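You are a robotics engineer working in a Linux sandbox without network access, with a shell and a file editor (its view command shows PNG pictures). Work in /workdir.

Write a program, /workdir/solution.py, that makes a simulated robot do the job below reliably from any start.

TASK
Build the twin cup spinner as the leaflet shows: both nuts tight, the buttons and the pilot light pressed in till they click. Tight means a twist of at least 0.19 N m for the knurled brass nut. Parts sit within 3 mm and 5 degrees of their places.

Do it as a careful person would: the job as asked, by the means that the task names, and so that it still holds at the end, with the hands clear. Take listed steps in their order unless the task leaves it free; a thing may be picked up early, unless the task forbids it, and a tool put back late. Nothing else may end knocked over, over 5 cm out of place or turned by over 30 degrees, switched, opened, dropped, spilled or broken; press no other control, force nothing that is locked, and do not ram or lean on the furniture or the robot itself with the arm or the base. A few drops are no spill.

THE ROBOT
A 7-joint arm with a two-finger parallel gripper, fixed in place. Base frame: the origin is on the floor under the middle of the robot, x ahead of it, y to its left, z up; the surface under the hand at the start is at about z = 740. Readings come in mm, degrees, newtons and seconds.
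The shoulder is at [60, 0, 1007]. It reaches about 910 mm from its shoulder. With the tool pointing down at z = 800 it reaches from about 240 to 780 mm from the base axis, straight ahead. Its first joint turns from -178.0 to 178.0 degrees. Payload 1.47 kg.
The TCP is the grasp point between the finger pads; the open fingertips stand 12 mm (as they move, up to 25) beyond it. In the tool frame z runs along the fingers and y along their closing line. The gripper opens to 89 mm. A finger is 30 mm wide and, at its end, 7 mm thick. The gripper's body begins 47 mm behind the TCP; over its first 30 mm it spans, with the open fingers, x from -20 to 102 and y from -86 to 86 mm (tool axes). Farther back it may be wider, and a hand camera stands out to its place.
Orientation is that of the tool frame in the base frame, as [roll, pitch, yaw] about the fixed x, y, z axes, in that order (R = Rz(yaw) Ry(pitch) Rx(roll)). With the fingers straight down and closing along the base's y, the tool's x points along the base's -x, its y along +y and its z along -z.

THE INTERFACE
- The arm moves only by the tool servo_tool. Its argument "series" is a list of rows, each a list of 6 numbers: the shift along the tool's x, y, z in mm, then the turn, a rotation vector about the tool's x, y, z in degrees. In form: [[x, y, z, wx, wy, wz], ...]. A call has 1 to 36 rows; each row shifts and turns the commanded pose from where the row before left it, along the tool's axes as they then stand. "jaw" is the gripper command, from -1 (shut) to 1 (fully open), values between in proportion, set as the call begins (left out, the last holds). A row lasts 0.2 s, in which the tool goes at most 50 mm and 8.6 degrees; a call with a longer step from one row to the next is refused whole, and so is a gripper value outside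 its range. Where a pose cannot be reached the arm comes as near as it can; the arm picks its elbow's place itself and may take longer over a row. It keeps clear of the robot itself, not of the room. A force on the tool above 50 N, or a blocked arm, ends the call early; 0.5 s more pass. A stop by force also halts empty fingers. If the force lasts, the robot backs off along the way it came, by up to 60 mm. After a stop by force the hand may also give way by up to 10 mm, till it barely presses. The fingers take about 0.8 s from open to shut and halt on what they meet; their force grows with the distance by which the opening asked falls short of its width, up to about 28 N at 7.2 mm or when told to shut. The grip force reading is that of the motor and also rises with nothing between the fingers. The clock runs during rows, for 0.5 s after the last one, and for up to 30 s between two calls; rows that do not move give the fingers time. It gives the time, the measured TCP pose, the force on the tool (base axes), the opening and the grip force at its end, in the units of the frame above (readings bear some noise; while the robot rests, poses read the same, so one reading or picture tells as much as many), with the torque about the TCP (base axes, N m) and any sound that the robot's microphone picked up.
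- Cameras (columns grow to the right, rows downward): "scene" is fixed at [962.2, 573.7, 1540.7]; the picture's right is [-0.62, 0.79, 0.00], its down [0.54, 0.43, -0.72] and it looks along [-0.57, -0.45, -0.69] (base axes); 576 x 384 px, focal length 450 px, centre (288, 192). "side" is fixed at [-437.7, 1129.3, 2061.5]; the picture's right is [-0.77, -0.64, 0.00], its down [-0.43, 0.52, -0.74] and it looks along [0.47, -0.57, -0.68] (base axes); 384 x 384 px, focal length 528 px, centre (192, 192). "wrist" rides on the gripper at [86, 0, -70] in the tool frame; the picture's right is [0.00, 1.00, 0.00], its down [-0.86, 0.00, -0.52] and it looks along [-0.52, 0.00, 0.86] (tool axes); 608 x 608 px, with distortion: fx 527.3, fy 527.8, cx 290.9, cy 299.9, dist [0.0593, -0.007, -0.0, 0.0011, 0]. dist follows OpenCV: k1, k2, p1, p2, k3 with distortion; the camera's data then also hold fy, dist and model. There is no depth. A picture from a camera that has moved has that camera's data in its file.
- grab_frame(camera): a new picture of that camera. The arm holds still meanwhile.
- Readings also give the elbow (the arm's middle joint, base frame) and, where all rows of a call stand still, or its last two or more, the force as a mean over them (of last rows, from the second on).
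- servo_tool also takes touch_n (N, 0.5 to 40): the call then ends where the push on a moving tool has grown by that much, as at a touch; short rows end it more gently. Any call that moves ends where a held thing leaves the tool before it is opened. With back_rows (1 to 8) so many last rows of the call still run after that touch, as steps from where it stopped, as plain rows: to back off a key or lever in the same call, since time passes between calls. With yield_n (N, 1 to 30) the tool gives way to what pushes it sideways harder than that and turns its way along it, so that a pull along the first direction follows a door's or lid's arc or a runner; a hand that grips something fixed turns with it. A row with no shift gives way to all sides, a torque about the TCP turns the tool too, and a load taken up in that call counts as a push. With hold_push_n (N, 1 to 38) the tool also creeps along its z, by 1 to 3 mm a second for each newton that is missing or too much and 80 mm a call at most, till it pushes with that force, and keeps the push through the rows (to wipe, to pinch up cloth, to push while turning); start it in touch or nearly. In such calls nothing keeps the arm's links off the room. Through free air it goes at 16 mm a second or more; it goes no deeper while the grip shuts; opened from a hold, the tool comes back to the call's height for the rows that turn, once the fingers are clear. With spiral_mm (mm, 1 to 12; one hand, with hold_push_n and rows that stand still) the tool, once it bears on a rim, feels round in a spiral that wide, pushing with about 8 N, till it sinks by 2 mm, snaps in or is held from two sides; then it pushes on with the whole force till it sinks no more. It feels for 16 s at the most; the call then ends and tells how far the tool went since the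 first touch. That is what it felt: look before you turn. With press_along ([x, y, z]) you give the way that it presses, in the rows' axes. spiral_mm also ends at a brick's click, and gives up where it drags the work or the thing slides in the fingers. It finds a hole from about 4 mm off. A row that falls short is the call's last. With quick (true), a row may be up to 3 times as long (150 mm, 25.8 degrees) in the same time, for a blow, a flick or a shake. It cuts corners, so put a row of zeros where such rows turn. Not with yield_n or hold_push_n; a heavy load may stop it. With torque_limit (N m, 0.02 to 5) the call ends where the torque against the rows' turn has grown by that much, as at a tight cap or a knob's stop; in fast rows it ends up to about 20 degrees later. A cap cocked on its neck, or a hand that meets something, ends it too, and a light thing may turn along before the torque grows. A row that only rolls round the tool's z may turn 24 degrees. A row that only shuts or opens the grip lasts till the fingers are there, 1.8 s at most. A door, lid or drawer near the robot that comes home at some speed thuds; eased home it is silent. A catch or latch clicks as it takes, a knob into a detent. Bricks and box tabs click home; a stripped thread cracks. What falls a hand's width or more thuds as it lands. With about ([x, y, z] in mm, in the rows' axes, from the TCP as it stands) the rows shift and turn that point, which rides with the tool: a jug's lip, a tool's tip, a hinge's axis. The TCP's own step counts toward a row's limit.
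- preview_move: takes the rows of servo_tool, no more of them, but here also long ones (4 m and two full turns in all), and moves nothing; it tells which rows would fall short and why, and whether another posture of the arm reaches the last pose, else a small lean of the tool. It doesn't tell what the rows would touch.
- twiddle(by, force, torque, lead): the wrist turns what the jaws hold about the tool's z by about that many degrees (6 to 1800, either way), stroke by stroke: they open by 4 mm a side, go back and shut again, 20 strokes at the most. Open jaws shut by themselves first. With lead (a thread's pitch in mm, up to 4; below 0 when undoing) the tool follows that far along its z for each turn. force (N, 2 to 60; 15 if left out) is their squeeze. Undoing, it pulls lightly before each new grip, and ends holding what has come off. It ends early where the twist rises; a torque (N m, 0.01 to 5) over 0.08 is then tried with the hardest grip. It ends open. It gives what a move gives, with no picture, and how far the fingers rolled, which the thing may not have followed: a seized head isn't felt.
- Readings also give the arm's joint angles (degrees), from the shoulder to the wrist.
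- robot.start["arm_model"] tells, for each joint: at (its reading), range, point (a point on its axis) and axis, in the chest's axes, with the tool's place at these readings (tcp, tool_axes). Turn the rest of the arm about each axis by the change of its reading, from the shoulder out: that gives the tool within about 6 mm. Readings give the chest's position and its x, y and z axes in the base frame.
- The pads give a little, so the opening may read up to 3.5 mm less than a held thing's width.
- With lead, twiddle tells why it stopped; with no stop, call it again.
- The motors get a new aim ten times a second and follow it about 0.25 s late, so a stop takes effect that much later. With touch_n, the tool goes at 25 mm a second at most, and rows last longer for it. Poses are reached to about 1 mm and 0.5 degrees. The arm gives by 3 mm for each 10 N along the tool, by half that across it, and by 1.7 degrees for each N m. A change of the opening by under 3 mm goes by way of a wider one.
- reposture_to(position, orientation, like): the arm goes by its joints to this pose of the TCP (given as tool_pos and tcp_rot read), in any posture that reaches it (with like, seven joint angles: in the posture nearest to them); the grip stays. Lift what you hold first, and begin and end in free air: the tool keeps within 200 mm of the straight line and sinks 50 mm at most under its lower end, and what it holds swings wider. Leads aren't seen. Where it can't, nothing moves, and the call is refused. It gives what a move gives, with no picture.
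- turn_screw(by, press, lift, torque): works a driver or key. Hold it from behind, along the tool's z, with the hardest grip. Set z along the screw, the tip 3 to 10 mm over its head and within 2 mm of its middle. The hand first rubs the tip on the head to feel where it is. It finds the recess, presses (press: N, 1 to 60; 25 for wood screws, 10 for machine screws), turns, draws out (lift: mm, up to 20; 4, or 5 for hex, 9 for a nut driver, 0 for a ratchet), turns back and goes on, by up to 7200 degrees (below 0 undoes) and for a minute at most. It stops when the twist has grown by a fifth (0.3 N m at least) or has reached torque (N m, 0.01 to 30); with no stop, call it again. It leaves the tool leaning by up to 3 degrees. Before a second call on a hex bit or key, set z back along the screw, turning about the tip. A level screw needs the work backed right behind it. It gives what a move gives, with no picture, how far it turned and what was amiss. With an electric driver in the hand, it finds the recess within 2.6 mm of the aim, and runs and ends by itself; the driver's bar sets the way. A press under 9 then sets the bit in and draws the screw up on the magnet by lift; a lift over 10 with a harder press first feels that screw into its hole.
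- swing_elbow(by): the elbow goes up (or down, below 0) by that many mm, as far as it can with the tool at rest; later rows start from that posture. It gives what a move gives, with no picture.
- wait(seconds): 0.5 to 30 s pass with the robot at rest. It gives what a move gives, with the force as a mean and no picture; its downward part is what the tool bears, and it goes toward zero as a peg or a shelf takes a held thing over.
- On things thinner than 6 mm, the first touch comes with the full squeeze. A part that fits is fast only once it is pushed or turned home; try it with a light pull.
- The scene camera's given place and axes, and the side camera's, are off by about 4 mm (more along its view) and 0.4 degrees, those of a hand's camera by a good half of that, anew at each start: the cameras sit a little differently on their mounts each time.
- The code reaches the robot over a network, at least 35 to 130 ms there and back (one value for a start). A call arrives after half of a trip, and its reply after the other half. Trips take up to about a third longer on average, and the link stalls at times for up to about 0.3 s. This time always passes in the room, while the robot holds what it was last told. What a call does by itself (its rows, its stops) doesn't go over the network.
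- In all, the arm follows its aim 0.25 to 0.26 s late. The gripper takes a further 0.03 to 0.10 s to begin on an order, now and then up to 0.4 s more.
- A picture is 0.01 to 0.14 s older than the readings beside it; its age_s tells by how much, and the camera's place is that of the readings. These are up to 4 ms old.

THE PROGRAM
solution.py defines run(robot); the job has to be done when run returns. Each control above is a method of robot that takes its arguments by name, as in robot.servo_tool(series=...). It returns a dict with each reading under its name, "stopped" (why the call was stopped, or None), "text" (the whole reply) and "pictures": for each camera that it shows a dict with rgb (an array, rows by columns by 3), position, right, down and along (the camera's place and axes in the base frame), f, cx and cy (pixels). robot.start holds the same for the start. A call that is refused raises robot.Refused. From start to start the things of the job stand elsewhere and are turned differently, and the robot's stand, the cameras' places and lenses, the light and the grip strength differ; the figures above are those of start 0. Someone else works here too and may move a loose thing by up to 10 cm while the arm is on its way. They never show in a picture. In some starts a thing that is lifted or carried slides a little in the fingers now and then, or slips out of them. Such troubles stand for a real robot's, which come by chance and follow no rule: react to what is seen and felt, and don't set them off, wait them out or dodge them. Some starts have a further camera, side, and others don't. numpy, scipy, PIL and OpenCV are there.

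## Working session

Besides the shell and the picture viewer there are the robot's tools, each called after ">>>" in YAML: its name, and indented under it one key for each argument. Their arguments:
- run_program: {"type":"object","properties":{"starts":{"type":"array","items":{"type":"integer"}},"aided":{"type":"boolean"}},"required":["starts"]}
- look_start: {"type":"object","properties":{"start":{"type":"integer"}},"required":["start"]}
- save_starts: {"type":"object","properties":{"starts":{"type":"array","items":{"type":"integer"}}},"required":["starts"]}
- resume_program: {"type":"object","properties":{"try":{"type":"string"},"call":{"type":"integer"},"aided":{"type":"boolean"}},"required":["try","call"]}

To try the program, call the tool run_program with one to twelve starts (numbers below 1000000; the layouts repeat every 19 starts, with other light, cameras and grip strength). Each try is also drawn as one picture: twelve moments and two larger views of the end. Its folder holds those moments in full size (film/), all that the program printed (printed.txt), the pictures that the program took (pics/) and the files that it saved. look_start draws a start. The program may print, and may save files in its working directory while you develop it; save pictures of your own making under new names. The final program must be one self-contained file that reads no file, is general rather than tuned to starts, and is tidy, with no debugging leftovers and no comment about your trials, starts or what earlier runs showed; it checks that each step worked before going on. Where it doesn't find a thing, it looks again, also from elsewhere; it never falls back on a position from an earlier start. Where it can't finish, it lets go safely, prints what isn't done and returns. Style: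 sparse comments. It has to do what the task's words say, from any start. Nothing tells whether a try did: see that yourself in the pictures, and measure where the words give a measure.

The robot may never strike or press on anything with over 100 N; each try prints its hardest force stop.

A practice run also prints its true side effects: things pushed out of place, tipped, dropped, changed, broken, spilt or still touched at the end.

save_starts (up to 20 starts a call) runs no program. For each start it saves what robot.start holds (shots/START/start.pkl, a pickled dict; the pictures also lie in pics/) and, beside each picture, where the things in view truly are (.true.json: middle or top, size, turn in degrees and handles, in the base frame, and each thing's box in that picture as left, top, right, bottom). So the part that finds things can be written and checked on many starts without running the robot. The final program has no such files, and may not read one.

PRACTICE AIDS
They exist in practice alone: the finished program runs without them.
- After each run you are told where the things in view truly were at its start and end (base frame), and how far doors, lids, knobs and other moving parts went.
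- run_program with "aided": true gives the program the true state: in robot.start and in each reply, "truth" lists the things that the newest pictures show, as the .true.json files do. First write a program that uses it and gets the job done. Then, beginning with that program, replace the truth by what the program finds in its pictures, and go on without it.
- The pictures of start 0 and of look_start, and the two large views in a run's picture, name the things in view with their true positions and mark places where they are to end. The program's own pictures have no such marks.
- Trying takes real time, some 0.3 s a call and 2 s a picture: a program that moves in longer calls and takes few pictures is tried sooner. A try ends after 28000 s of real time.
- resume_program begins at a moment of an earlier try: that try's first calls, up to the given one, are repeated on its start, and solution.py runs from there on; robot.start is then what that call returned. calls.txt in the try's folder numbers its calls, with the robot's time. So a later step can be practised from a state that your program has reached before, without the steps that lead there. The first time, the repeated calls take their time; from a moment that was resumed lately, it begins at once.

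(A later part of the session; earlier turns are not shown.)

```bash
cd /workdir && wc -l src/*.py && cat build.py && cat src/a_geom.py src/b_shape.py
```

```text
   88 src/a_geom.py
  156 src/b_shape.py
   76 src/c_parts.py
  237 src/d_see.py
  149 src/e_kinds.py
  194 src/f_kin.py
  207 src/g_bench.py
  167 src/h_plan.py
  405 src/i_job.py
 1679 total
"""build.py final | dev [stop=N] [skip=a,b] [resume=RUN:i]"""
import sys,glob,re,pickle,ast
src=''.join(open(f).read() for f in sorted(glob.glob('/workdir/src/*.py')))
o=dict(a.split('=') for a in sys.argv[2:])
if sys.argv[1]=='final':
    lines=src.split('\n')
    for n in ast.walk(ast.parse(src)):
        if isinstance(n,ast.Expr) and isinstance(n.value,ast.Call) and getattr(n.value.func,'id','')=='LOG':
            for i in range(n.lineno-1,n.end_lineno): lines[i]=None
    src='\n'.join(l for l in lines if l is not None)
else:
    R=None
    if 'resume' in o:
        r,i=o['resume'].split(':'); d=pickle.load(open(glob.glob(f'/workdir/runs/{r}/log.pkl')[0],'rb')); R=d['snap'][int(i)]; R['arm_model']=d['start']['arm_model']; print('resume call',R['call'])
    src+=f"\n\nSTOP_AT={o.get('stop',99)}\nSKIP=[{o.get('skip','')}]\nRESUME={R!r}\n"+open('/workdir/dev/hook.py').read()
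    if 'extra' in o: src+=open(o['extra']).read()
compile(src,'s','exec'); open('/workdir/solution.py','w').write(src); print(len(src.split('\n')),'lines')
"""Builds the twin cup spinner. Lengths are in mm, poses are 4 x 4 matrices."""
import collections
import contextlib
import functools
import itertools

import cv2
import numpy as np
from scipy.fft import fft2, fftfreq, ifft2
from scipy.spatial.transform import Rotation

X, Y, Z = np.eye(3)
norm = np.linalg.norm


# ---------------------------------------------------------------- geometry

def unit(v):
    v = np.asarray(v, float)
    return v / np.maximum(norm(v, axis=-1, keepdims=True), 1e-9)


def turn(axis, degrees):
    return Rotation.from_rotvec(unit(axis) * np.radians(degrees)).as_matrix()


def pose(p=(0, 0, 0), R=None):
    T = np.eye(4)
    T[:3, 3] = p
    if R is not None:
        T[:3, :3] = R
    return T


def inv(T):
    return pose(-T[:3, :3].T @ T[:3, 3], T[:3, :3].T)


def apply(T, points):
    return np.asarray(points, float) @ T[:3, :3].T + T[:3, 3]


def shifted(T, d):
    return pose(T[:3, 3] + d, T[:3, :3])


def rotvec(R):
    return Rotation.from_matrix(R).as_rotvec()


def small_pose(d):
    return pose(d[:3], Rotation.from_rotvec(d[3:6]).as_matrix())


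def angle(a, b):
    return float(np.degrees(np.arccos(np.clip(unit(a) @ unit(b), -1, 1))))


def swing(a, b):
    """The shortest turn that takes direction a to b."""
    axis = np.cross(a, b)
    if norm(axis) < 1e-6:
        axis = np.cross(a, X if abs(unit(a)[0]) < 0.9 else Y)
    return turn(axis, angle(a, b))


def frame_yz(y, z):
    z = unit(z)
    y = unit(y - (y @ z) * z)
    return np.column_stack([np.cross(y, z), y, z])


def heading(v):
    return float(np.degrees(np.arctan2(v[1], v[0])))


def wrap(degrees):
    return (degrees + 180) % 360 - 180


def ramp(x, zero, one):
    return np.clip((x - zero) / (one - zero), 0, 1)


def best(scored, count):
    return [item for _, item in sorted(scored, key=lambda row: -row[0])[:count]]


# ---------------------------------------------------------------- shapes

SHADED = ["steel", "purple", "grey", "pink"]


def box(xs, ys, zs, stuff, soft=0.0):
    """A box whose edges are rounded by soft."""
    low, high = np.sort([xs, ys, zs], 1).T.astype(float)
    return dict(T=pose((low + high) / 2), half=(high - low) / 2, slope=None, stuff=stuff, soft=soft)


def rod(radius, span, stuff, soft=0.0, at=(0, 0, 0), axis=Z):
    """A cylinder, or a cone for a pair of radii, over a span of its axis."""
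    r0, r1 = np.broadcast_to(radius, 2)
    half = np.array([r0 + r1, r0 + r1, span[1] - span[0]]) / 2
    T = pose(np.array(at) + axis * np.mean(span), swing(Z, axis))
    return dict(T=T, half=half, slope=(r1 - r0) / (2 * half[2]), stuff=stuff, soft=soft)


def walls(at, half, thick, zs, stuff, soft=0.0):
    (x, y), (a, b) = at, half
    return [side for s in (-1, 1) for side in (
        box((x + s * a, x + s * (a - thick)), (y - b, y + b), zs, stuff, soft),
        box((x - a + thick / 2, x + a - thick / 2), (y + s * b, y + s * (b - thick)), zs, stuff, soft))]


class Shape:
    """A union of boxes and rods, with points along its edges and over its skin."""

    def __init__(self, solids, pitch):
        self.solids, self.pitch = solids, pitch
        self.R = np.array([s["T"][:3, :3] for s in solids])
        self.p = np.array([s["T"][:3, 3] for s in solids])
        self.half = np.array([s["half"] for s in solids])
        self.round = np.array([s["slope"] is not None for s in solids])
        self.slope = np.array([s["slope"] or 0.0 for s in solids])
        self.soft = np.array([s["soft"] for s in solids])
        self.stuff = np.array([s["stuff"] for s in solids] + ["air"])
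        self.edge, self.tangent, self.edge_of = self.gather(self.rims)
        self.skin, self.normal, self.skin_of = self.gather(self.faces, lift=0.1)
        self.cloud = np.vstack([self.edge, self.skin])
        self.radius = norm(self.cloud, axis=1).max()

    def steps(self, half, pitch=None):
        n = max(1, int(round(2 * half / (pitch or self.pitch))))
        return ((np.arange(n) + 0.5) / n * 2 - 1) * half

    def ring(self, radius, pitch=None):
        a = self.steps(np.pi * max(radius, 2), pitch) / max(radius, 2)
        return np.column_stack([np.cos(a), np.sin(a), 0 * a])

    def rims(self, half, slope):
        if slope is not None:
            for z in (-half[2], half[2]):
                out = self.ring(half[0], min(self.pitch, half[0] / 2))
                yield out * (half[0] + slope * z) + z * Z, np.cross(Z, out)
            return
        for k, a, b in itertools.product(range(3), (-1, 1), (-1, 1)):
            along = np.eye(3)[k]
            yield np.outer(self.steps(half[k]), along) + np.roll([0, a, b], k) * half, along

    def faces(self, half, slope):
        pitch = 1.6 * self.pitch
        if slope is not None:
            out = self.ring(half[0], pitch)
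            for z in self.steps(half[2], pitch):
                yield out * (half[0] + slope * z) + z * Z, unit(out - slope * Z)
            for s in (-1, 1):
                middle = (half[0] + slope * s * half[2]) / 2
                for r in middle + self.steps(middle, pitch):
                    yield self.ring(r, pitch) * r + s * half[2] * Z, s * Z
            return
        for k, s in itertools.product(range(3), (-1, 1)):
            spans = [[s * half[j]] if j == k else self.steps(half[j], pitch) for j in range(3)]
            yield np.array(list(itertools.product(*spans))), s * np.eye(3)[k]

    def gather(self, source, lift=0.0):
        rows = [(apply(s["T"], p), np.broadcast_to(d, p.shape) @ s["T"][:3, :3].T, np.full(len(p), i))
                for i, s in enumerate(self.solids) for p, d in source(s["half"], s["slope"])]
        points, directions, owner = (np.concatenate(column) for column in zip(*rows))
        outside = self.distance(points + lift * directions) > (0.01 if lift else -0.1)
        return points[outside], directions[outside], owner[outside]

    def distance(self, points):
        """Signed distance of points from the shape."""
        local = (points[None] - self.p[:, None]) @ self.R
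        d = np.abs(local) - self.half[:, None]
        rods = local[self.round]
        d[self.round, :, 0] = (norm(rods[..., :2], axis=2) - self.half[self.round, :1]
                               - self.slope[self.round, None] * np.clip(rods[..., 2], -self.half[self.round, 2:],
                                                                        self.half[self.round, 2:]))
        d[self.round, :, 1] = -1e3
        return (norm(np.maximum(d, 0), axis=2) + np.minimum(d.max(2), 0)).min(0)

    def cast(self, eye, rays, shrink=0.0):
        """For each ray the distance to the first solid it meets, that solid (-1: none) and the face's axis."""
        o = (eye - self.p)[:, None] @ self.R
        d = rays @ self.R
        d[np.abs(d) < 1e-9] = 1e-9
        half = np.maximum(self.half - shrink, 1e-3)[:, None]
        near, far = (-np.sign(d) * half - o) / d, (np.sign(d) * half - o) / d
        k = self.round
        if k.any():
            o, d, slope = o[k], d[k], self.slope[k, None]
            r, dr = half[k, :, 0] + slope * o[..., 2], slope * d[..., 2]
            a = (d[..., :2] ** 2).sum(2) - dr ** 2
            b = (o[..., :2] * d[..., :2]).sum(2) - r * dr
            square = b * b - a * ((o[..., :2] ** 2).sum(2) - r * r)
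            root = np.sqrt(np.maximum(square, 0))
            enter = np.where((a < 0) & (dr < 0), -1e9, (-b - root) / a)
            near[k, :, 0] = near[k, :, 1] = np.where(square < 0, 1e9, enter)
            far[k, :, 0] = far[k, :, 1] = np.where((a < 0) & (dr > 0), 1e8, (-b + root) / a)
        first = near.max(2)
        first[(first > far.min(2)) | (first < 0)] = 1e9
        solid, ray = first.argmin(0), np.arange(len(rays))
        depth = first[solid, ray]
        return depth, np.where(depth < 1e9, solid, -1), near[solid, ray].argmax(1)

    def hides(self, eye, points, shrink=0.08):
        return self.cast(eye, unit(points - eye), shrink)[0] < norm(points - eye, axis=1) - 0.3

    def outline(self, eye, pixel):
        """The edges that show from the eye: points, tangents, the stuff on both sides and their solids."""
        rows = [(self.edge, self.tangent, self.edge_of)]
        for i in np.flatnonzero(self.round & (self.half[:, 2] > 0.3)):
            o, (r, _, h), slope = (eye - self.p[i]) @ self.R[i], self.half[i], self.slope[i]
            cosine = (r + slope * o[2]) / max(norm(o[:2]), 1e-6)
            for s in (-1, 1) if abs(cosine) < 1 else ():
                a = np.arctan2(o[1], o[0]) + s * np.arccos(cosine)
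                out = np.array([np.cos(a), np.sin(a), 0])
                p = (r * out + np.outer(self.steps(h), Z + slope * out)) @ self.R[i].T + self.p[i]
                rows.append((p, np.tile(self.R[i] @ unit(Z + slope * out), (len(p), 1)), np.full(len(p), i)))
        points, tangents, owner = (np.concatenate(column) for column in zip(*rows))
        seen = ~self.hides(eye, points)
        points, tangents, owner = points[seen], tangents[seen], owner[seen]
        rays = unit(points - eye)
        aside = unit(np.cross(rays, tangents))
        across = 1.5 * pixel * aside
        (d0, s0, f0), (d1, s1, f1) = (self.cast(eye, unit(rays + s * across)) for s in (-1, 1))
        sides = np.column_stack([self.stuff[s0], self.stuff[s1]])
        close = [self.stuff[self.cast(eye, unit(rays + s * across))[1]] for s in (-0.15, 0.15)]
        border = (sides[:, 0] != sides[:, 1]) & (close[0] != close[1])
        crease = (sides[:, 0] == sides[:, 1]) & np.isin(sides[:, 0], SHADED) & ((f0 != f1) | (np.abs(d0 - d1) > 6))
        real = border | crease
        points = points - (self.soft[owner] * self.bulge(points, owner, aside))[:, None] * aside
        return points[real], tangents[real], sides[real], owner[real]

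    def bulge(self, points, owner, aside):
        """How far sharp edges stand out past ones rounded by 1, seen from the side."""
        local = np.einsum("ni,nij->nj", points - self.p[owner], self.R[owner])
        corner = np.sign(local)
        corner[self.round[owner], :2] = unit(local[self.round[owner], :2])
        reach = np.einsum("nij,nj,ni->n", self.R[owner], corner, aside)
        return reach - np.clip(reach, -1, 1)
```

```bash
cd /workdir && cat src/c_parts.py src/e_kinds.py
```

```text
# ---------------------------------------------------------------- models
# The work frame lies on the board under the plate, with x away from the robot and y toward the motors.

TABLE, PLATE_TOP, STUD_TOP = -12.0, 6.0, 118.0
SIDES = (-1, 1)

PLATE = Shape([box((-105, 105), (-137, 155), (0, PLATE_TOP), "plate")] + [solid for s in SIDES for solid in (
    *walls((42 * s, 118), (26.3, 13.3), 2.5, (PLATE_TOP, 49), "black"),
    *walls((42 * s, -12), (24.4, 8.3), 2.7, (PLATE_TOP, 20), "black"),
    *walls((42 * s, -86), (30.7, 43.8), 2.7, (PLATE_TOP, 11), "black"),
    box((17 * s, 67 * s), (106, 130), (PLATE_TOP, 37), "black"),
    rod(3, (PLATE_TOP, STUD_TOP), "steel", at=(84 * s, 124, 0)))], 5)

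RACKS = Shape([box((-3, 113), ys, (0, 33), "wood") for ys in ((-198, -184), (-312, -298))]
              + [box((-64, -46), (y - 5, y + 5), (0, 17), "wood") for y in (-195, -255, -315, -375)]
              + [rod(r, (0, 8), "wood", at=(-155, y, 0)) for r, y in ((11, 110), (13, 170), (13, 230))]
              + [rod(3, (0, 22), "wood", at=(-80, y, 0)) for y in (320, 380)], 8)

FURNITURE = Shape([box((-200, 140), (-421, 421), (TABLE, 0), "wood")]
                  + [box((172 + 15 * k, 430), (-310, 190), (TABLE, 15 + 23 * k), "card") for k in range(13)], 60)

MOTOR = Shape([box((-22, -2), (-23, 23), (-26, 26), "steel", 2),
               rod(13.5, (-38, -22), "brass", 3, at=(0, 0, 4), axis=X),
               rod(3, (-2, 12), "steel", at=(0, 0, 2), axis=X),
               box((12, 16), (-9.45, 9.45), (-7.2, 8), "black"),
               box((12, 38), (-9.45, 9.45), (-7.2, -4.5), "black")]
              + [box((12, 38), (6.7 * s, 9.45 * s), (-7.2, 8), "black") for s in SIDES], 3)

TUBE = Shape([rod(6.92, (-47, 47), "steel")] + [rod(4.3, (47 * s - 0.05, 47 * s + 0.05), "hole") for s in SIDES], 3.5)

HOOD = Shape([box((-26.5, 26.5), (-100, 100), (46, 49), "purple"),
              box((-26.5, -23.5), (-100, 100), (-49, 49), "purple"),
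              box((23.5, 26.5), (-100, 100), (16.5, 49), "purple"),
              box((-22.3, 22.3), (-100.05, -99.95), (-12, 18), "label")]
             + [box((23.5, 26.5), ys, (-49, 49), "purple") for ys in ((-100, -49), (-35, 35), (49, 100))]
             + [box((-26.5, 26.5), (97 * s, 100 * s), (-49, 49), "purple") for s in SIDES]
             + [rod(r, (48.95, 49.05), "hole", at=(0, y, 0))
                for r, y in ((3.6, -84), (8.1, -38), (6.1, 0), (8.1, 38), (3.6, 84))], 6)

NUT = Shape([rod(12.45, (-2.9, 7), "brass"), rod(7, (-7, -2.9), "brass")]
            + [rod(3.7, (7 * s - 0.05, 7 * s + 0.05), "hole") for s in SIDES], 2)

BUTTON = Shape([rod(7.8, (-11, -3.5), "black", 1), rod(10.65, (-3.5, 4.9), "steel"), rod(8.85, (4.9, 9.7), "red", 1.2)], 1.8)

PILOT = Shape([rod(5.7, (-11, -3.1), "black", 1), rod(8.25, (-3.1, 5.1), "steel"), rod(6.35, (5.1, 10), "green", 1.3)], 1.5)

POST = Shape([box((-5, 5), (-20.9, 20.9), (-23, 15.4), "grey")]
             + [box((-5, 5), ys, (-23, 22.4), "grey") for ys in ((-20.9, -14.5), (-7.5, 7.5), (14.5, 20.9))], 2.3)

ROLLER = Shape([rod(3, (-5.8, 5.8), "steel")] + [rod(8.9, span, "yellow", 1.2) for span in ((5.8, 13.5), (-13.5, -5.8))], 1.8)

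PAN = Shape([box((-39.8, 39.8), (-26.9, 26.9), (-8, -5.3), "pink", 3.8),
             *walls((0, 0), (39.8, 26.9), 2.8, (-5.4, 8.2), "pink", 1)], 4)

FOAM_ARM = Shape([box((-5.9, 5.9), (-5.9, 5.9), (-105, -80), "steel"), rod(10.9, (-80, 34.4), "white"),
                  rod(23.8, (34.4, 94.2), "orange"), rod((23.8, 18.7), (94.2, 105), "orange")], 3.5)


def fingertip(width):
    """How far the fingertips stand beyond the TCP."""
    return np.sqrt(55 ** 2 - (width / 2 - 8.9) ** 2) - 29.9


@functools.lru_cache(None)
def fingers(width):
    h, t = width / 2, fingertip(width)
    return Shape([solid for s in SIDES for solid in (
        box((-15, 15), (s * h, s * (h + 7)), (t - 39, t), "black"),
        box((-11, 11), (s * h, s * (h + 13)), (t - 39, t - 15), "black"),
        box((-17, 17), (s * (h + 2), s * (h + 19)), (t - 56, t - 38), "black"),
        box((-19, 19), (s * (h + 2), s * (h + 35)), (-48, t - 55), "black"))], 4)


PALM = Shape([box((-22, 104), (-86, 86), (-77, -47), "black"), box((-45, 125), (-86, 86), (-180, -77), "black")], 9)


# ---------------------------------------------------------------- kinds of parts

SPIN = [turn(Z, a) for a in range(0, 360, 15)]
SAME, HALF, QUARTERS, FLIP = SPIN[:1], SPIN[::12], SPIN[::6], turn(X, 180)
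SPIN_AND_FLIP = SPIN + [FLIP @ S for S in SPIN]

STANDOFF = 50

Grip = collections.namedtuple("Grip", "T width cost")


def grips(centres, axes, width, depths, offsets=(0,), cost=0.0):
    """Ways to take a part across an axis; depths are those of the fingertips past the centre, the best first."""
    return [Grip(pose(centre, frame_yz(axis, turn(axis, pitch) @ (-X if axis[2] else -Z)))
                 @ pose((offset, 0, depth - fingertip(width))), width, cost + 5 * k + abs(offset))
            for centre, axis, pitch, (k, depth), offset
            in itertools.product(centres, axes, range(0, 360, 15), enumerate(depths), offsets)]


@functools.lru_cache(None)
def swept(width, play):
    """Points of the fingers as they come in open and shut on a part."""
    return np.vstack([fingers(width).cloud, fingers(width + play // 2).edge, fingers(width + play).cloud]
                     + [fingers(width + play).edge - back * Z for back in (12, 30, STANDOFF)])


PALM_SWEPT = np.vstack([PALM.cloud, PALM.edge - STANDOFF * Z])


class Kind:
    """turns leave a part the same and lookalikes nearly so; rests point up when it lies still, the first as built."""

    def __init__(self, name, shape, turns, rests, grips, marks=(), lookalikes=(), flat_top=False):
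        self.name, self.shape, self.turns, self.rests, self.all_grips = name, shape, np.array(turns), unit(rests), grips
        self.marks, self.lookalikes, self.flat_top = marks, lookalikes, flat_top
        self.round = len(turns) >= len(SPIN)

    def grips(self):
        def clear(grip):
            points = apply(grip.T, np.vstack([swept(round(grip.width) + 2, 4)[::2], PALM.cloud]))
            return self.shape.distance(points[norm(points, axis=1) < self.shape.radius + 9]).min() > 0.3
        return list(filter(clear, self.all_grips))

    def attitudes(self):
        if self.round or self.shape.radius > 100:
            ups = [turn(Y, a) @ Z for a in range(0, 181, 30)]
        else:
            ups = [unit(up) for up in itertools.product((0, 1, -1), repeat=3) if any(up)]
        distinct = {}
        for R in (S @ swing(up, Z) for up in ups for S in SPIN):
            distinct.setdefault(min(map(tuple, np.round(R @ self.turns + 1e-4, 2).reshape(-1, 9).tolist())), R)
        return list(distinct.values())

    def nearest(self, T, goal):
        """The pose that equals T by symmetry and is turned most like the goal."""
        R = T[:3, :3] @ self.turns
        R = R[(R * goal[:3, :3]).sum((1, 2)).argmax()]
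        return pose(T[:3, 3], swing(goal[:3, 2], R[:, 2]) @ goal[:3, :3] if self.round else R)

    def apart(self, T, goal):
        R = self.nearest(T, goal)[:3, :3] @ goal[:3, :3].T
        return norm(T[:3, 3] - goal[:3, 3]), np.degrees(norm(rotvec(R)))


motor = Kind("motor", MOTOR, SAME, [Z, Y, -Y, X, -Z],
             grips([(-12, 0, 15)], [Y, -Y], 46, (12, 7, 3), (0, -6, 6))
             + grips([(-12, 0, 0), (-12, 0, -15)], [Y, -Y], 46, (8, 4), cost=20)
             + grips([(-12, 18 * a, 21 * b) for a in SIDES for b in SIDES], [X, -X], 20, (9, 6, 3), cost=60),
             marks=("brass", "black"), lookalikes=[turn(X, a) for a in (90, 180, 270)])
tube = Kind("spacer tube", TUBE, SPIN_AND_FLIP, [Z, X],
            grips([(0, 0, 36)], [Y], 14, (12, 8, 5), (0, -9, 9)) + grips([(0, 0, 0)], [Y], 14, (5,), cost=20),
            flat_top=True)
hood = Kind("hood", HOOD, SAME, [Z, -X, X, -Z, Y, -Y],
            grips([(0, 0, 36)], [X, -X], 53, (14, 8), (0, -20, 20))
            + grips([(0, 80 * a, 30 * b) for a in SIDES for b in SIDES] + [(0, 0, -36)], [X, -X], 53, (22, 14), cost=60),
            flat_top=True, lookalikes=[turn(Z, 180), FLIP, turn(Y, 180)])
nut = Kind("nut", NUT, SPIN, [Z, X, -Z],
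           grips([(0, 0, 2)], [Y], 25.2, (5.5, 3.5), (0, -5, 5, -10, 10))
           + grips([(0, 0, 0)], [Z, -Z], 14, (7, 4), (0, -8, 8), cost=10)
           + grips([(0, 0, 2)], [Y], 25.2, (1,), cost=40),
           marks=("brass",), lookalikes=[FLIP], flat_top=True)
button = Kind("button", BUTTON, SPIN, [Z, X, -Z], grips([(0, 0, 0.8)], [Y], 21, (3.8, 5.5), (0, -5, 5, -9, 9)),
              marks=("red", "black"))
pilot = Kind("pilot light", PILOT, SPIN, [Z, X, -Z], grips([(0, 0, 1.2)], [Y], 17, (3.8, 5.5), (0, -5, 5, -9, 9)),
             marks=("green", "black"))
post = Kind("roller post", POST, HALF, [Z, X, Y, -Z],
            grips([(0, 0, 9)], [X], 10, (12, 7)) + grips([(0, 0, 10)], [Y], 42, (12, 7, 3), (0, -12, 12), cost=8)
            + grips([(0, 0, -10)], [Y], 42, (7, 3), (0, -12, 12), cost=20),
            flat_top=True, lookalikes=[turn(X, a) for a in (90, 180, 270)])
roller = Kind("roller", ROLLER, SPIN_AND_FLIP, [X, Z],
              grips([(0, 0, 0)], [Z], 26.8, (7, 4), (0, -7, 7))
              + grips([(0, 0, 9.7)], [Y], 18, (4,), (0, -9, 9), cost=80),
              marks=("yellow",))
pan = Kind("drip pan", PAN, HALF, [Z, X, -Z],
           grips([(0, 0, 2)], [Y], 54, (3.3, 1), (0, -10, 10)) + grips([(0, 0, 2)], [X], 80, (3.3,), cost=60)
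           + grips([(28, 0, 0), (-28, 0, 0)], [Y], 54, (4, 1), (0, -10, 10), cost=40),
           marks=("pink",), lookalikes=[FLIP], flat_top=True)
foam_arm = Kind("foam arm", FOAM_ARM, QUARTERS, [X],
                grips([(0, 0, -38)], [S @ Y for S in SPIN[:6]], 21.8, (8, 5))
                + grips([(0, 0, 56)], [S @ Y for S in SPIN[:6]], 47.6, (10,), cost=40),
                marks=("orange",), lookalikes=[turn(Z, a) for a in (30, 60)])

# How far a fastener stands over its seat before it is tightened or pressed.
PROUD = {nut: 6.0, button: 1.2, pilot: 1.2}


class Place:
    """Where a part belongs; it is guided over the last entry mm, by the part at another place if it has a host."""

    def __init__(self, kind, at, R, entry, host=None):
        self.kind, self.T, self.entry, self.host = kind, pose(at, R), entry, host
        self.part, self.tries = None, 0

    def holds(self, T):
        """Whether a part at T sits here; a fastener may still stand proud."""
        proud = np.clip(T[2, 3] - self.T[2, 3], 0, PROUD.get(self.kind, 0))
        distance, twist = self.kind.apart(shifted(T, -proud * Z), self.T)
        return distance < 2.6 and twist < (10 if self.kind in PROUD else 4.5)

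    @property
    def goal(self):
        if self.host is None:
            return self.T
        host = self.host.kind.nearest(self.host.part.T, self.host.T)
        mate = apply(self.T, (0, 0, -92)) if self.kind is foam_arm else self.T[:3, 3]
        moved = (apply(host @ inv(self.host.T), mate) - mate) * (1, 1, 0)
        yaw = heading((host[:3, :3] @ self.host.T[:3, :3].T)[:, 0]) if self.kind is roller else 0
        return pose(self.T[:3, 3] + moved, turn(Z, yaw) @ self.T[:3, :3])


def leaflet():
    upright, across, lying = np.eye(3), turn(Z, -90), turn(X, 90)
    motors = [Place(motor, (-42 * s, 106, 62), across, 13) for s in SIDES]
    cover = Place(hood, (0, 124, 55), across, 112)
    posts = [Place(post, (-42 * s, -12, 29), across, 14) for s in SIDES]
    return [*motors,
            *(Place(tube, (-84 * s, 124, 53), upright, 112) for s in SIDES),
            cover,
            *(Place(nut, (-84 * s, 124, 111), upright, 14) for s in SIDES),
            Place(pilot, (0, 124, 107.1), upright, 8, cover),
            *(Place(button, (-38 * s, 124, 107.6), upright, 8, cover) for s in SIDES),
            *posts,
            *(Place(roller, (host.T[0, 3] - 11 * s, -12, 47.5), lying, 13, host) for host in posts for s in SIDES),
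            *(Place(pan, (-42 * s, -86, 14), across, 5) for s in SIDES),
            *(Place(foam_arm, (host.T[0, 3], -16.7, 64), lying, 13, host) for host in motors)]
```

```bash
cd /workdir && cat src/f_kin.py src/h_plan.py
```

```text
# ---------------------------------------------------------------- the arm

class Kinematics:
    def __init__(self, start):
        model = start["arm_model"]
        chest = pose(start["chest position"], np.array(start["chest axes"], float).T)
        self.at = np.radians(model["at"])
        self.low, self.high = np.radians(model["range"]).T
        self.points = apply(chest, model["point"])
        self.axes = unit(np.array(model["axis"]) @ chest[:3, :3].T)
        axes = np.array(model["tool_axes"], float)
        self.tool = chest @ pose(model["tcp"], frame_yz(axes[1], axes[2]))

    def forward(self, q):
        """Tool poses, joint points and joint axes for rows of joint angles."""
        n = len(q)
        R, p = np.tile(np.eye(3), (n, 1, 1)), np.zeros((n, 3))
        points, axes = np.zeros((n, 7, 3)), np.zeros((n, 7, 3))
        for j, (point, axis) in enumerate(zip(self.points, self.axes)):
            points[:, j], axes[:, j] = R @ point + p, R @ axis
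            K = np.cross(np.eye(3), axis)
            a = (q[:, j] - self.at[j])[:, None, None]
            R = R @ (np.eye(3) + np.sin(a) * K + (1 - np.cos(a)) * (K @ K))
            p = points[:, j] - R @ point
        T = np.tile(np.eye(4), (n, 1, 1))
        T[:, :3, :3], T[:, :3, 3] = R, p
        return T @ self.tool, points, axes

    def elbow_up(self, goals):
        wrist = goals[:, :3, 3] - 245 * goals[:, :3, 2] - self.points[0]
        q = np.tile(np.radians([0.0, 10, 0, 105, 0, 65, 0]), (len(goals), 1))
        q[:, 0] = np.arctan2(wrist[:, 1], wrist[:, 0])
        D = self.forward(q)[0][:, :3, :3].transpose(0, 2, 1) @ goals[:, :3, :3]
        q[:, 6] = np.arctan2(D[:, 1, 0] - D[:, 0, 1], D[:, 0, 0] + D[:, 1, 1])
        return q

    def solve(self, goals, seed=None, spare=12):
        """Joint angles for tool poses, and which of the poses are reached with room to spare."""
        goals = np.array(goals, float).reshape(-1, 4, 4)
        q = self.elbow_up(goals) if seed is None else np.array(np.broadcast_to(seed, (len(goals), 7)))
        low, high = self.low + np.radians(spare) * np.array([1, 1, 1, 2.2, 1, 1, 1]), self.high - np.radians(spare)
        ease = np.array([1, 1, 0.35, 1, 1, 1, 1])
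        for _ in range(22):
            T, points, axes = self.forward(q)
            miss = np.hstack([(goals[:, :3, 3] - T[:, :3, 3]) / 300,
                              rotvec(goals[:, :3, :3] @ T[:, :3, :3].transpose(0, 2, 1))])
            if np.abs(miss).max() < 5e-4:
                break
            J = np.concatenate([np.cross(axes, T[:, None, :3, 3] - points) / 300, axes], 2) * ease[:, None]
            step = (J @ np.linalg.solve(J.transpose(0, 2, 1) @ J + 2e-3 * np.eye(6), miss[..., None]))[..., 0] * ease
            step *= np.minimum(1, 0.5 / np.maximum(np.abs(step).max(1, keepdims=True), 1e-9))
            q = np.clip(q + step, low, high)
        return q, (np.abs(miss).max(1) < 4e-3) & (np.abs(q[:, 2]) < np.radians(60))

    def underside(self, q):
        """Points on the lower side of the forearm and the wrist."""
        T, points, _ = self.forward(q)
        chain = np.concatenate([np.linspace(points[:, 3], points[:, 5], 8, axis=1),
                                np.linspace(points[:, 5], T[:, :3, 3] - 180 * T[:, :3, 2], 3, axis=1)], 1)
        around = 62 * unit([d for d in itertools.product((-1, 0, 1), (-1, 0, 1), (-1, 0)) if any(d)])
        return (chain[:, :, None] + around).reshape(len(q), -1, 3)


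STILL = [[0.0] * 6]


class Trouble(Exception):
    """A step went wrong and may be tried anew."""


def between(a, b, share):
    spin = Rotation.from_rotvec(share * rotvec(b[:3, :3] @ a[:3, :3].T)).as_matrix()
    return pose(a[:3, 3] + share * (b[:3, 3] - a[:3, 3]), spin @ a[:3, :3])


def gap(a, b):
    return norm(b[:3, 3] - a[:3, 3]), np.degrees(norm(rotvec(b[:3, :3] @ a[:3, :3].T)))


def paced(path, step):
    """One pose for each row along a path, easing in and out."""
    lengths = [max(d / step, a / min(8.0, step / 3.5), 1e-6) for d, a in map(gap, path, path[1:])]
    ends, marks = np.r_[0, np.cumsum(lengths)], [0.0]
    while marks[-1] < ends[-1]:
        marks.append(marks[-1] + min(1, 0.25 + 0.5 * np.sqrt(min(marks[-1], ends[-1] - marks[-1]))))
    places = np.interp(np.array(marks[1:]) * ends[-1] / marks[-1], ends, np.arange(len(path))) - 1e-9
    return [between(path[int(at)], path[int(at) + 1], at % 1) for at in places]


class Arm:
    """The robot, moved by poses of the work frame."""

    def __init__(self, robot):
        self.robot, self.reading = robot, robot.start
        self.kinematics = Kinematics(robot.start)
        self.camera = Camera(robot.start["pictures"]["wrist"], self.measured)
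        self.commanded = self.measured
        self.opening = 88.0
        self.heard = ""

    @property
    def measured(self):
        return pose(self.reading["tool_pos"], Rotation.from_euler("xyz", self.reading["tcp_rot"], degrees=True).as_matrix())

    @property
    def tool(self):
        return inv(self.camera.work) @ self.measured

    @property
    def aim(self):
        return inv(self.camera.work) @ self.commanded

    @property
    def joints(self):
        return np.radians(self.reading["joint angles"])

    @property
    def width(self):
        return self.reading["width"]

    def solve(self, poses, **options):
        return self.kinematics.solve(self.camera.work @ np.array(poses), **options)

    def underside(self, q):
        return apply(inv(self.camera.work), self.kinematics.underside(q))

    def call(self, control, **arguments):
        try:
            self.reading = getattr(self.robot, control)(**arguments)
        except self.robot.Refused as refusal:
            raise Trouble(f"{control} was refused: {refusal}")
        self.heard += self.reading["text"]
        return self.reading["stopped"]

    def feel(self, control, **arguments):
        """A call in which the robot finds its own way."""
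        stopped = self.call(control, **arguments)
        self.commanded = self.measured
        return stopped

    def follow(self, path, step, **options):
        poses = [self.commanded] + [self.camera.work @ T for T in paced([self.aim, *path], step)]
        for first in range(0, len(poses) - 1, 36):
            some = poses[first:first + 37]
            rows = [inv(a) @ b for a, b in zip(some, some[1:])]
            stopped = self.call("servo_tool", **options,
                                series=[[*D[:3, 3].tolist(), *np.degrees(rotvec(D[:3, :3])).tolist()] for D in rows])
            self.commanded = some[-1]
            if stopped and "as was asked" in stopped:
                way = unit(some[-1][:3, 3] - some[0][:3, 3])
                self.commanded = shifted(some[-1], way * (way @ (self.measured[:3, 3] - some[-1][:3, 3])))
                return True
            if stopped or gap(self.commanded, self.measured)[0] > 15:
                self.commanded = self.measured
                raise Trouble(stopped or "the arm fell short")
        return False

    def move(self, goal, step=20):
        if max(gap(self.aim, goal)) > 0.01:
            self.follow([goal], step)

    def home_in(self, goal, point):
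        """Nudges the hand till a point that rides with it stands over its goal; the joints move in small steps."""
        for k in range(8):
            miss = (apply(goal, point) - apply(self.tool, point)) * (1, 1, 0)
            if norm(miss) < 0.25 + 0.03 * k:
                break
            ahead = (apply(self.aim, point) - apply(goal, point)) * (1, 1, 0)
            lean = pose(point, turn(turn(Z, 137 * k) @ X, 0.12 * min(k, 1))) @ pose(-point)
            self.move(shifted(goal @ lean, 0.6 * (ahead + miss)))

    def touch(self, goal, force, step=1.0):
        """Goes straight toward the goal; tells whether it met something."""
        return self.follow([goal], step, touch_n=force)

    def open(self, width):
        if abs(width - self.opening) > 0.5:
            self.opening = width
            self.call("servo_tool", series=STILL * 3, jaw=float(np.clip(width / 44 - 1, -1, 1)))

    def reposture(self, goal):
        T = self.camera.work @ goal
        self.call("reposture_to", position=T[:3, 3].tolist(), like=np.degrees(self.solve([goal])[0][0]).tolist(),
                  orientation=Rotation.from_matrix(T[:3, :3]).as_euler("xyz", degrees=True).tolist())
        self.commanded = T
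        if self.reading["stopped"]:
            self.commanded = self.measured
            raise Trouble(self.reading["stopped"])

    def picture(self):
        self.call("wait", seconds=0.5)
        return View(self.robot.grab_frame(camera="wrist")["pictures"]["wrist"], self.camera, self.measured, self.width)


# ---------------------------------------------------------------- planning

Move = collections.namedtuple("Move", "grip opening target final")


class Planner:
    """Chooses grips, viewpoints and ways over a relief."""

    def __init__(self, arm, relief):
        self.arm, self.relief = arm, relief
        self.tight, self.easy, self.near, self.wide = (relief.grown(margin) for margin in (1, 4, 8, 20))

    def jaws(self, T, width, least):
        """The cost of having the hand at a pose, and the widest opening that it has room for."""
        if self.near.room(apply(T, PALM_SWEPT)) > 4:
            for cost, relief, play in ((0, self.easy, 18), (4, self.easy, 10), (12, self.easy, 6),
                                       (20, self.tight, 10), (32, self.tight, 6)):
                play = min(play, 88 - round(width))
                if relief.room(apply(T, swept(round(width), play))) > least:
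                    return cost, width + play
        return np.inf, 0

    def rate(self, poses, widths, rise, least=0.8):
        """Costs (infinite where the hand cannot go) and openings for tool poses."""
        lean = np.degrees(np.arccos(np.clip(-poses[:, 2, 2], -1, 1)))
        slope = np.degrees(np.arcsin(np.clip(np.abs(poses[:, 2, 1]), 0, 1)))
        lowest = (poses[:, 2, 3] + fingertip(widths) * poses[:, 2, 2] - 15 * np.abs(poses[:, 2, 0])
                  - (widths / 2 + 7) * np.abs(poses[:, 2, 1]))
        costs, openings = np.full(len(poses), np.inf), np.zeros(len(poses))
        rows = np.flatnonzero((lean < 62) & (slope < 36) & (lowest > TABLE + least))
        if len(rows):
            q, reached = self.arm.solve(poses[rows])
            reached &= self.arm.solve(poses[rows] + pose(rise * Z) - np.eye(4), seed=q, spare=9)[1]
            reached &= self.wide.room(self.arm.underside(q)) > 10
            for i, joints in zip(rows[reached], np.degrees(q[reached])):
                cost, openings[i] = self.jaws(poses[i], widths[i], least)
                costs[i] = cost + 0.5 * lean[i] + 0.5 * slope[i] + abs(joints[6]) / 25 + max(0, 50 - joints[3]) / 3
        return costs, openings

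    def options(self, kind, T, grips, rise=110, least=0.8):
        """For each grip that suits a part at T: its cost, the opening, and the part's pose turned to match."""
        turned = np.array([T @ pose(R=S) for S in kind.turns])
        poses = np.array([turned @ grip.T for grip in grips.values()]).reshape(-1, 4, 4)
        widths = np.repeat([grip.width for grip in grips.values()], len(turned))
        costs, openings = (a.reshape(-1, len(turned)) for a in self.rate(poses, widths, rise, least))
        return {key: (row.min(), opening[row.argmin()], turned[row.argmin()])
                for key, row, opening in zip(grips, costs, openings) if row.min() < np.inf}

    def free_spots(self, radius):
        """Level places with room around them, well within reach."""
        z = self.relief.z[::5, ::5]
        spots = np.dstack([np.mgrid[0:z.shape[0], 0:z.shape[1]].transpose(1, 2, 0) * 5 + Relief.CORNER, z])
        level = (cv2.morphologyEx(z, cv2.MORPH_GRADIENT, np.ones((3, 3))) < 0.5) & (z < 1)
        level &= (np.abs(spots[..., 0] + 5) < 225) & (np.abs(spots[..., 1] - 30) < 620)
        room = 5 * cv2.distanceTransform(level.astype(np.uint8), cv2.DIST_L2, 5)
        air = 5 * cv2.distanceTransform((z < 25).astype(np.uint8), cv2.DIST_L2, 5)
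        reach = norm(apply(self.arm.camera.work, spots)[..., :2], axis=2)
        score = np.minimum(room, radius + 45) + 0.6 * np.minimum(air, 140) - 0.3 * np.abs(reach - 520)
        score[room < radius + 8] = -np.inf
        for _ in range(4):
            if score.max() > -np.inf:
                spot = spots.reshape(-1, 3)[score.argmax()]
                yield spot
                score[norm(spots - spot, axis=2) < 80] = -np.inf

    @staticmethod
    def usable(kind, up, grips):
        """The grips that suit a part lying on open ground with this side up."""
        ups = up @ kind.turns
        floor = (kind.shape.cloud @ up).min()

        def suits(grip):
            x, y, z, height = (ups @ grip.T[:3]).T
            return np.any((z < -0.48) & (np.abs(y) < 0.1) & (104 * np.minimum(x, 0) - 47 * z + height > floor + 5)
                          & (height + fingertip(grip.width) * z - 15 * np.abs(x) > floor + 0.3))
        return {key: grip for key, grip in grips.items() if suits(grip)}

    def staging(self, kind, up, grips, takes, onward):
        """A move to a free spot, with this side up, from where one of the onward grips takes the part."""
        grips = {key: grips[key] for key in best([(-takes[key][0] - grips[key].cost, key) for key in grips], 10)}
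        R = swing(up, Z)
        cloud = kind.shape.cloud @ R.T
        for spot in self.free_spots(norm(cloud[:, :2], axis=1).max()) if grips else ():
            moves = []
            for S in SAME if kind.round and abs(up[2]) > 0.9 else SPIN[::2]:
                puts = self.options(kind, pose(spot - cloud[:, 2].min() * Z, S @ R), grips, least=0.3)
                moves += best([(-cost, (-cost, (key, puts[key][2]))) for key in puts
                               for cost in [takes[key][0] + puts[key][0] + grips[key].cost]], 1)
            rated = []
            for score, (key, target) in sorted(moves, key=lambda row: -row[0]):
                if len(rated) < 4:
                    further = [cost + onward[k].cost for k, (cost, _, _) in self.options(kind, target, onward).items()]
                    rated += [(score - min(further), (key, target))] if further else []
            if rated:
                return best(rated, 1)[0]
        return None

    def transfer(self, kind, T, place=None):
        """The next move that brings a part nearer to its place, or else out of the way."""
        def move(key, target, final):
            _, opening, turned = takes[key]
            return turned, Move(every[key], opening, target, final)

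        every = dict(enumerate(kind.grips))
        takes = self.options(kind, T, every)
        at_hand, onward = {key: every[key] for key in takes}, every
        if place:
            fitting = {key: grip for key, grip in every.items() if kind is not nut or norm(grip.T[:2, 2:]) < 0.1}
            puts = self.options(kind, place.goal, fitting, place.entry + 45, least=0.3)
            both = [(-takes[key][0] - puts[key][0] - every[key].cost, key) for key in takes if key in puts]
            for key in best(both, 1):
                return move(key, puts[key][2], True)
            onward = {key: every[key] for key in puts}
        rests = list(kind.rests)
        while rests and onward and takes:
            nearer = [up for up in rests if self.usable(kind, up, onward)]
            for up in nearer:
                staged = self.staging(kind, up, self.usable(kind, up, at_hand), takes, self.usable(kind, up, onward))
                if staged:
                    return move(*staged, False)
            rests = [up for up in rests if not any(up is done for done in nearer)]
            onward = {key: grip for up in nearer for key, grip in self.usable(kind, up, every).items()}
        return T, None

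    def headroom(self, poses, q, load=None):
        hand = np.vstack([fingers(round(max(self.arm.width, 0))).edge[::2], PALM.cloud[::2], *([] if load is None else [load])])
        points = hand @ poses[:, :3, :3].transpose(0, 2, 1) + poses[:, None, :3, 3]
        return np.minimum(self.wide.room(points), self.wide.room(self.arm.underside(q)))

    def way(self, goal, load=None):
        """Poses over the start and the goal, and some between, that the joints can go through freely."""
        start = self.arm.aim
        low = min(start[2, 3], goal[2, 3])
        if load is None and norm((goal - start)[:2, 3]) > 200:
            low = max(low, 160)
        for height in low + np.array([0, 15, 30, 50, 70, 90, 110, 135, 160, 200, 250, 300]):
            ends = np.array([shifted(T, max(0, height - T[2, 3]) * Z) for T in (start, goal)])
            (a, b), reached = self.arm.solve(ends, seed=[self.arm.joints, self.arm.solve([goal], spare=5)[0][0]], spare=3)
            legs = 1 + int(np.degrees(abs(b[0] - a[0])) / 55)
            q = np.linspace(a, b, 1 + 24 * legs)
            across = inv(self.arm.camera.work) @ self.arm.kinematics.forward(q)[0]
            if reached.all() and self.headroom(across, q, load).min() > 12:
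                return [ends[0], *across[24:-1:24], ends[1]]
        raise Trouble("there is no free way")

    def viewpoint(self, target, distances, slants, earlier=(), radius=0):
        """A tool pose that shows the target, near the present one and from a side not yet seen."""
        mount, outward = self.arm.camera.mount, heading(target - inv(self.arm.camera.work)[:3, 3])
        rows = list(itertools.product(enumerate(distances), range(-150, 151, 30), (-14, 0, 15, 31, 48, 66)))
        poses = np.array([pose(target, turn(Z, outward + yaw) @ turn(Y, -pitch) @ FLIP)
                          @ pose(-mount[:3, 3] - distance * mount[:3, :3] @ (0, -0.1, 1)) for (_, distance), yaw, pitch in rows])
        q, reached = self.arm.solve(poses)
        eyes = (poses @ mount)[:, :3, 3]
        sights = unit(eyes - target)
        slant = np.degrees(np.arccos(sights[:, 2]))
        lines = target + sights[:, None] * np.arange(radius + 8, 160, 3)[:, None]
        cost = (np.array([12 * k for (k, _), _, _ in rows]) + np.degrees(np.abs(q - self.arm.joints)).max(1) / 8
                + 1.5 * np.abs(slant - np.clip(slant, *slants)) + 80 * (self.near.room(lines) < 0))
        if earlier:
            cost -= [min(60, *(angle(sight, view.eye - target) for view in earlier))
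                     + min(gap(T, view.tool)[1] for view in earlier) / 6 for sight, T in zip(sights, poses)]
        for i in np.flatnonzero(reached)[np.argsort(cost[reached])]:
            if self.headroom(poses[i:i + 1], q[i:i + 1])[0] > 25:
                return poses[i]
        raise Trouble("there is no place to look from")
```

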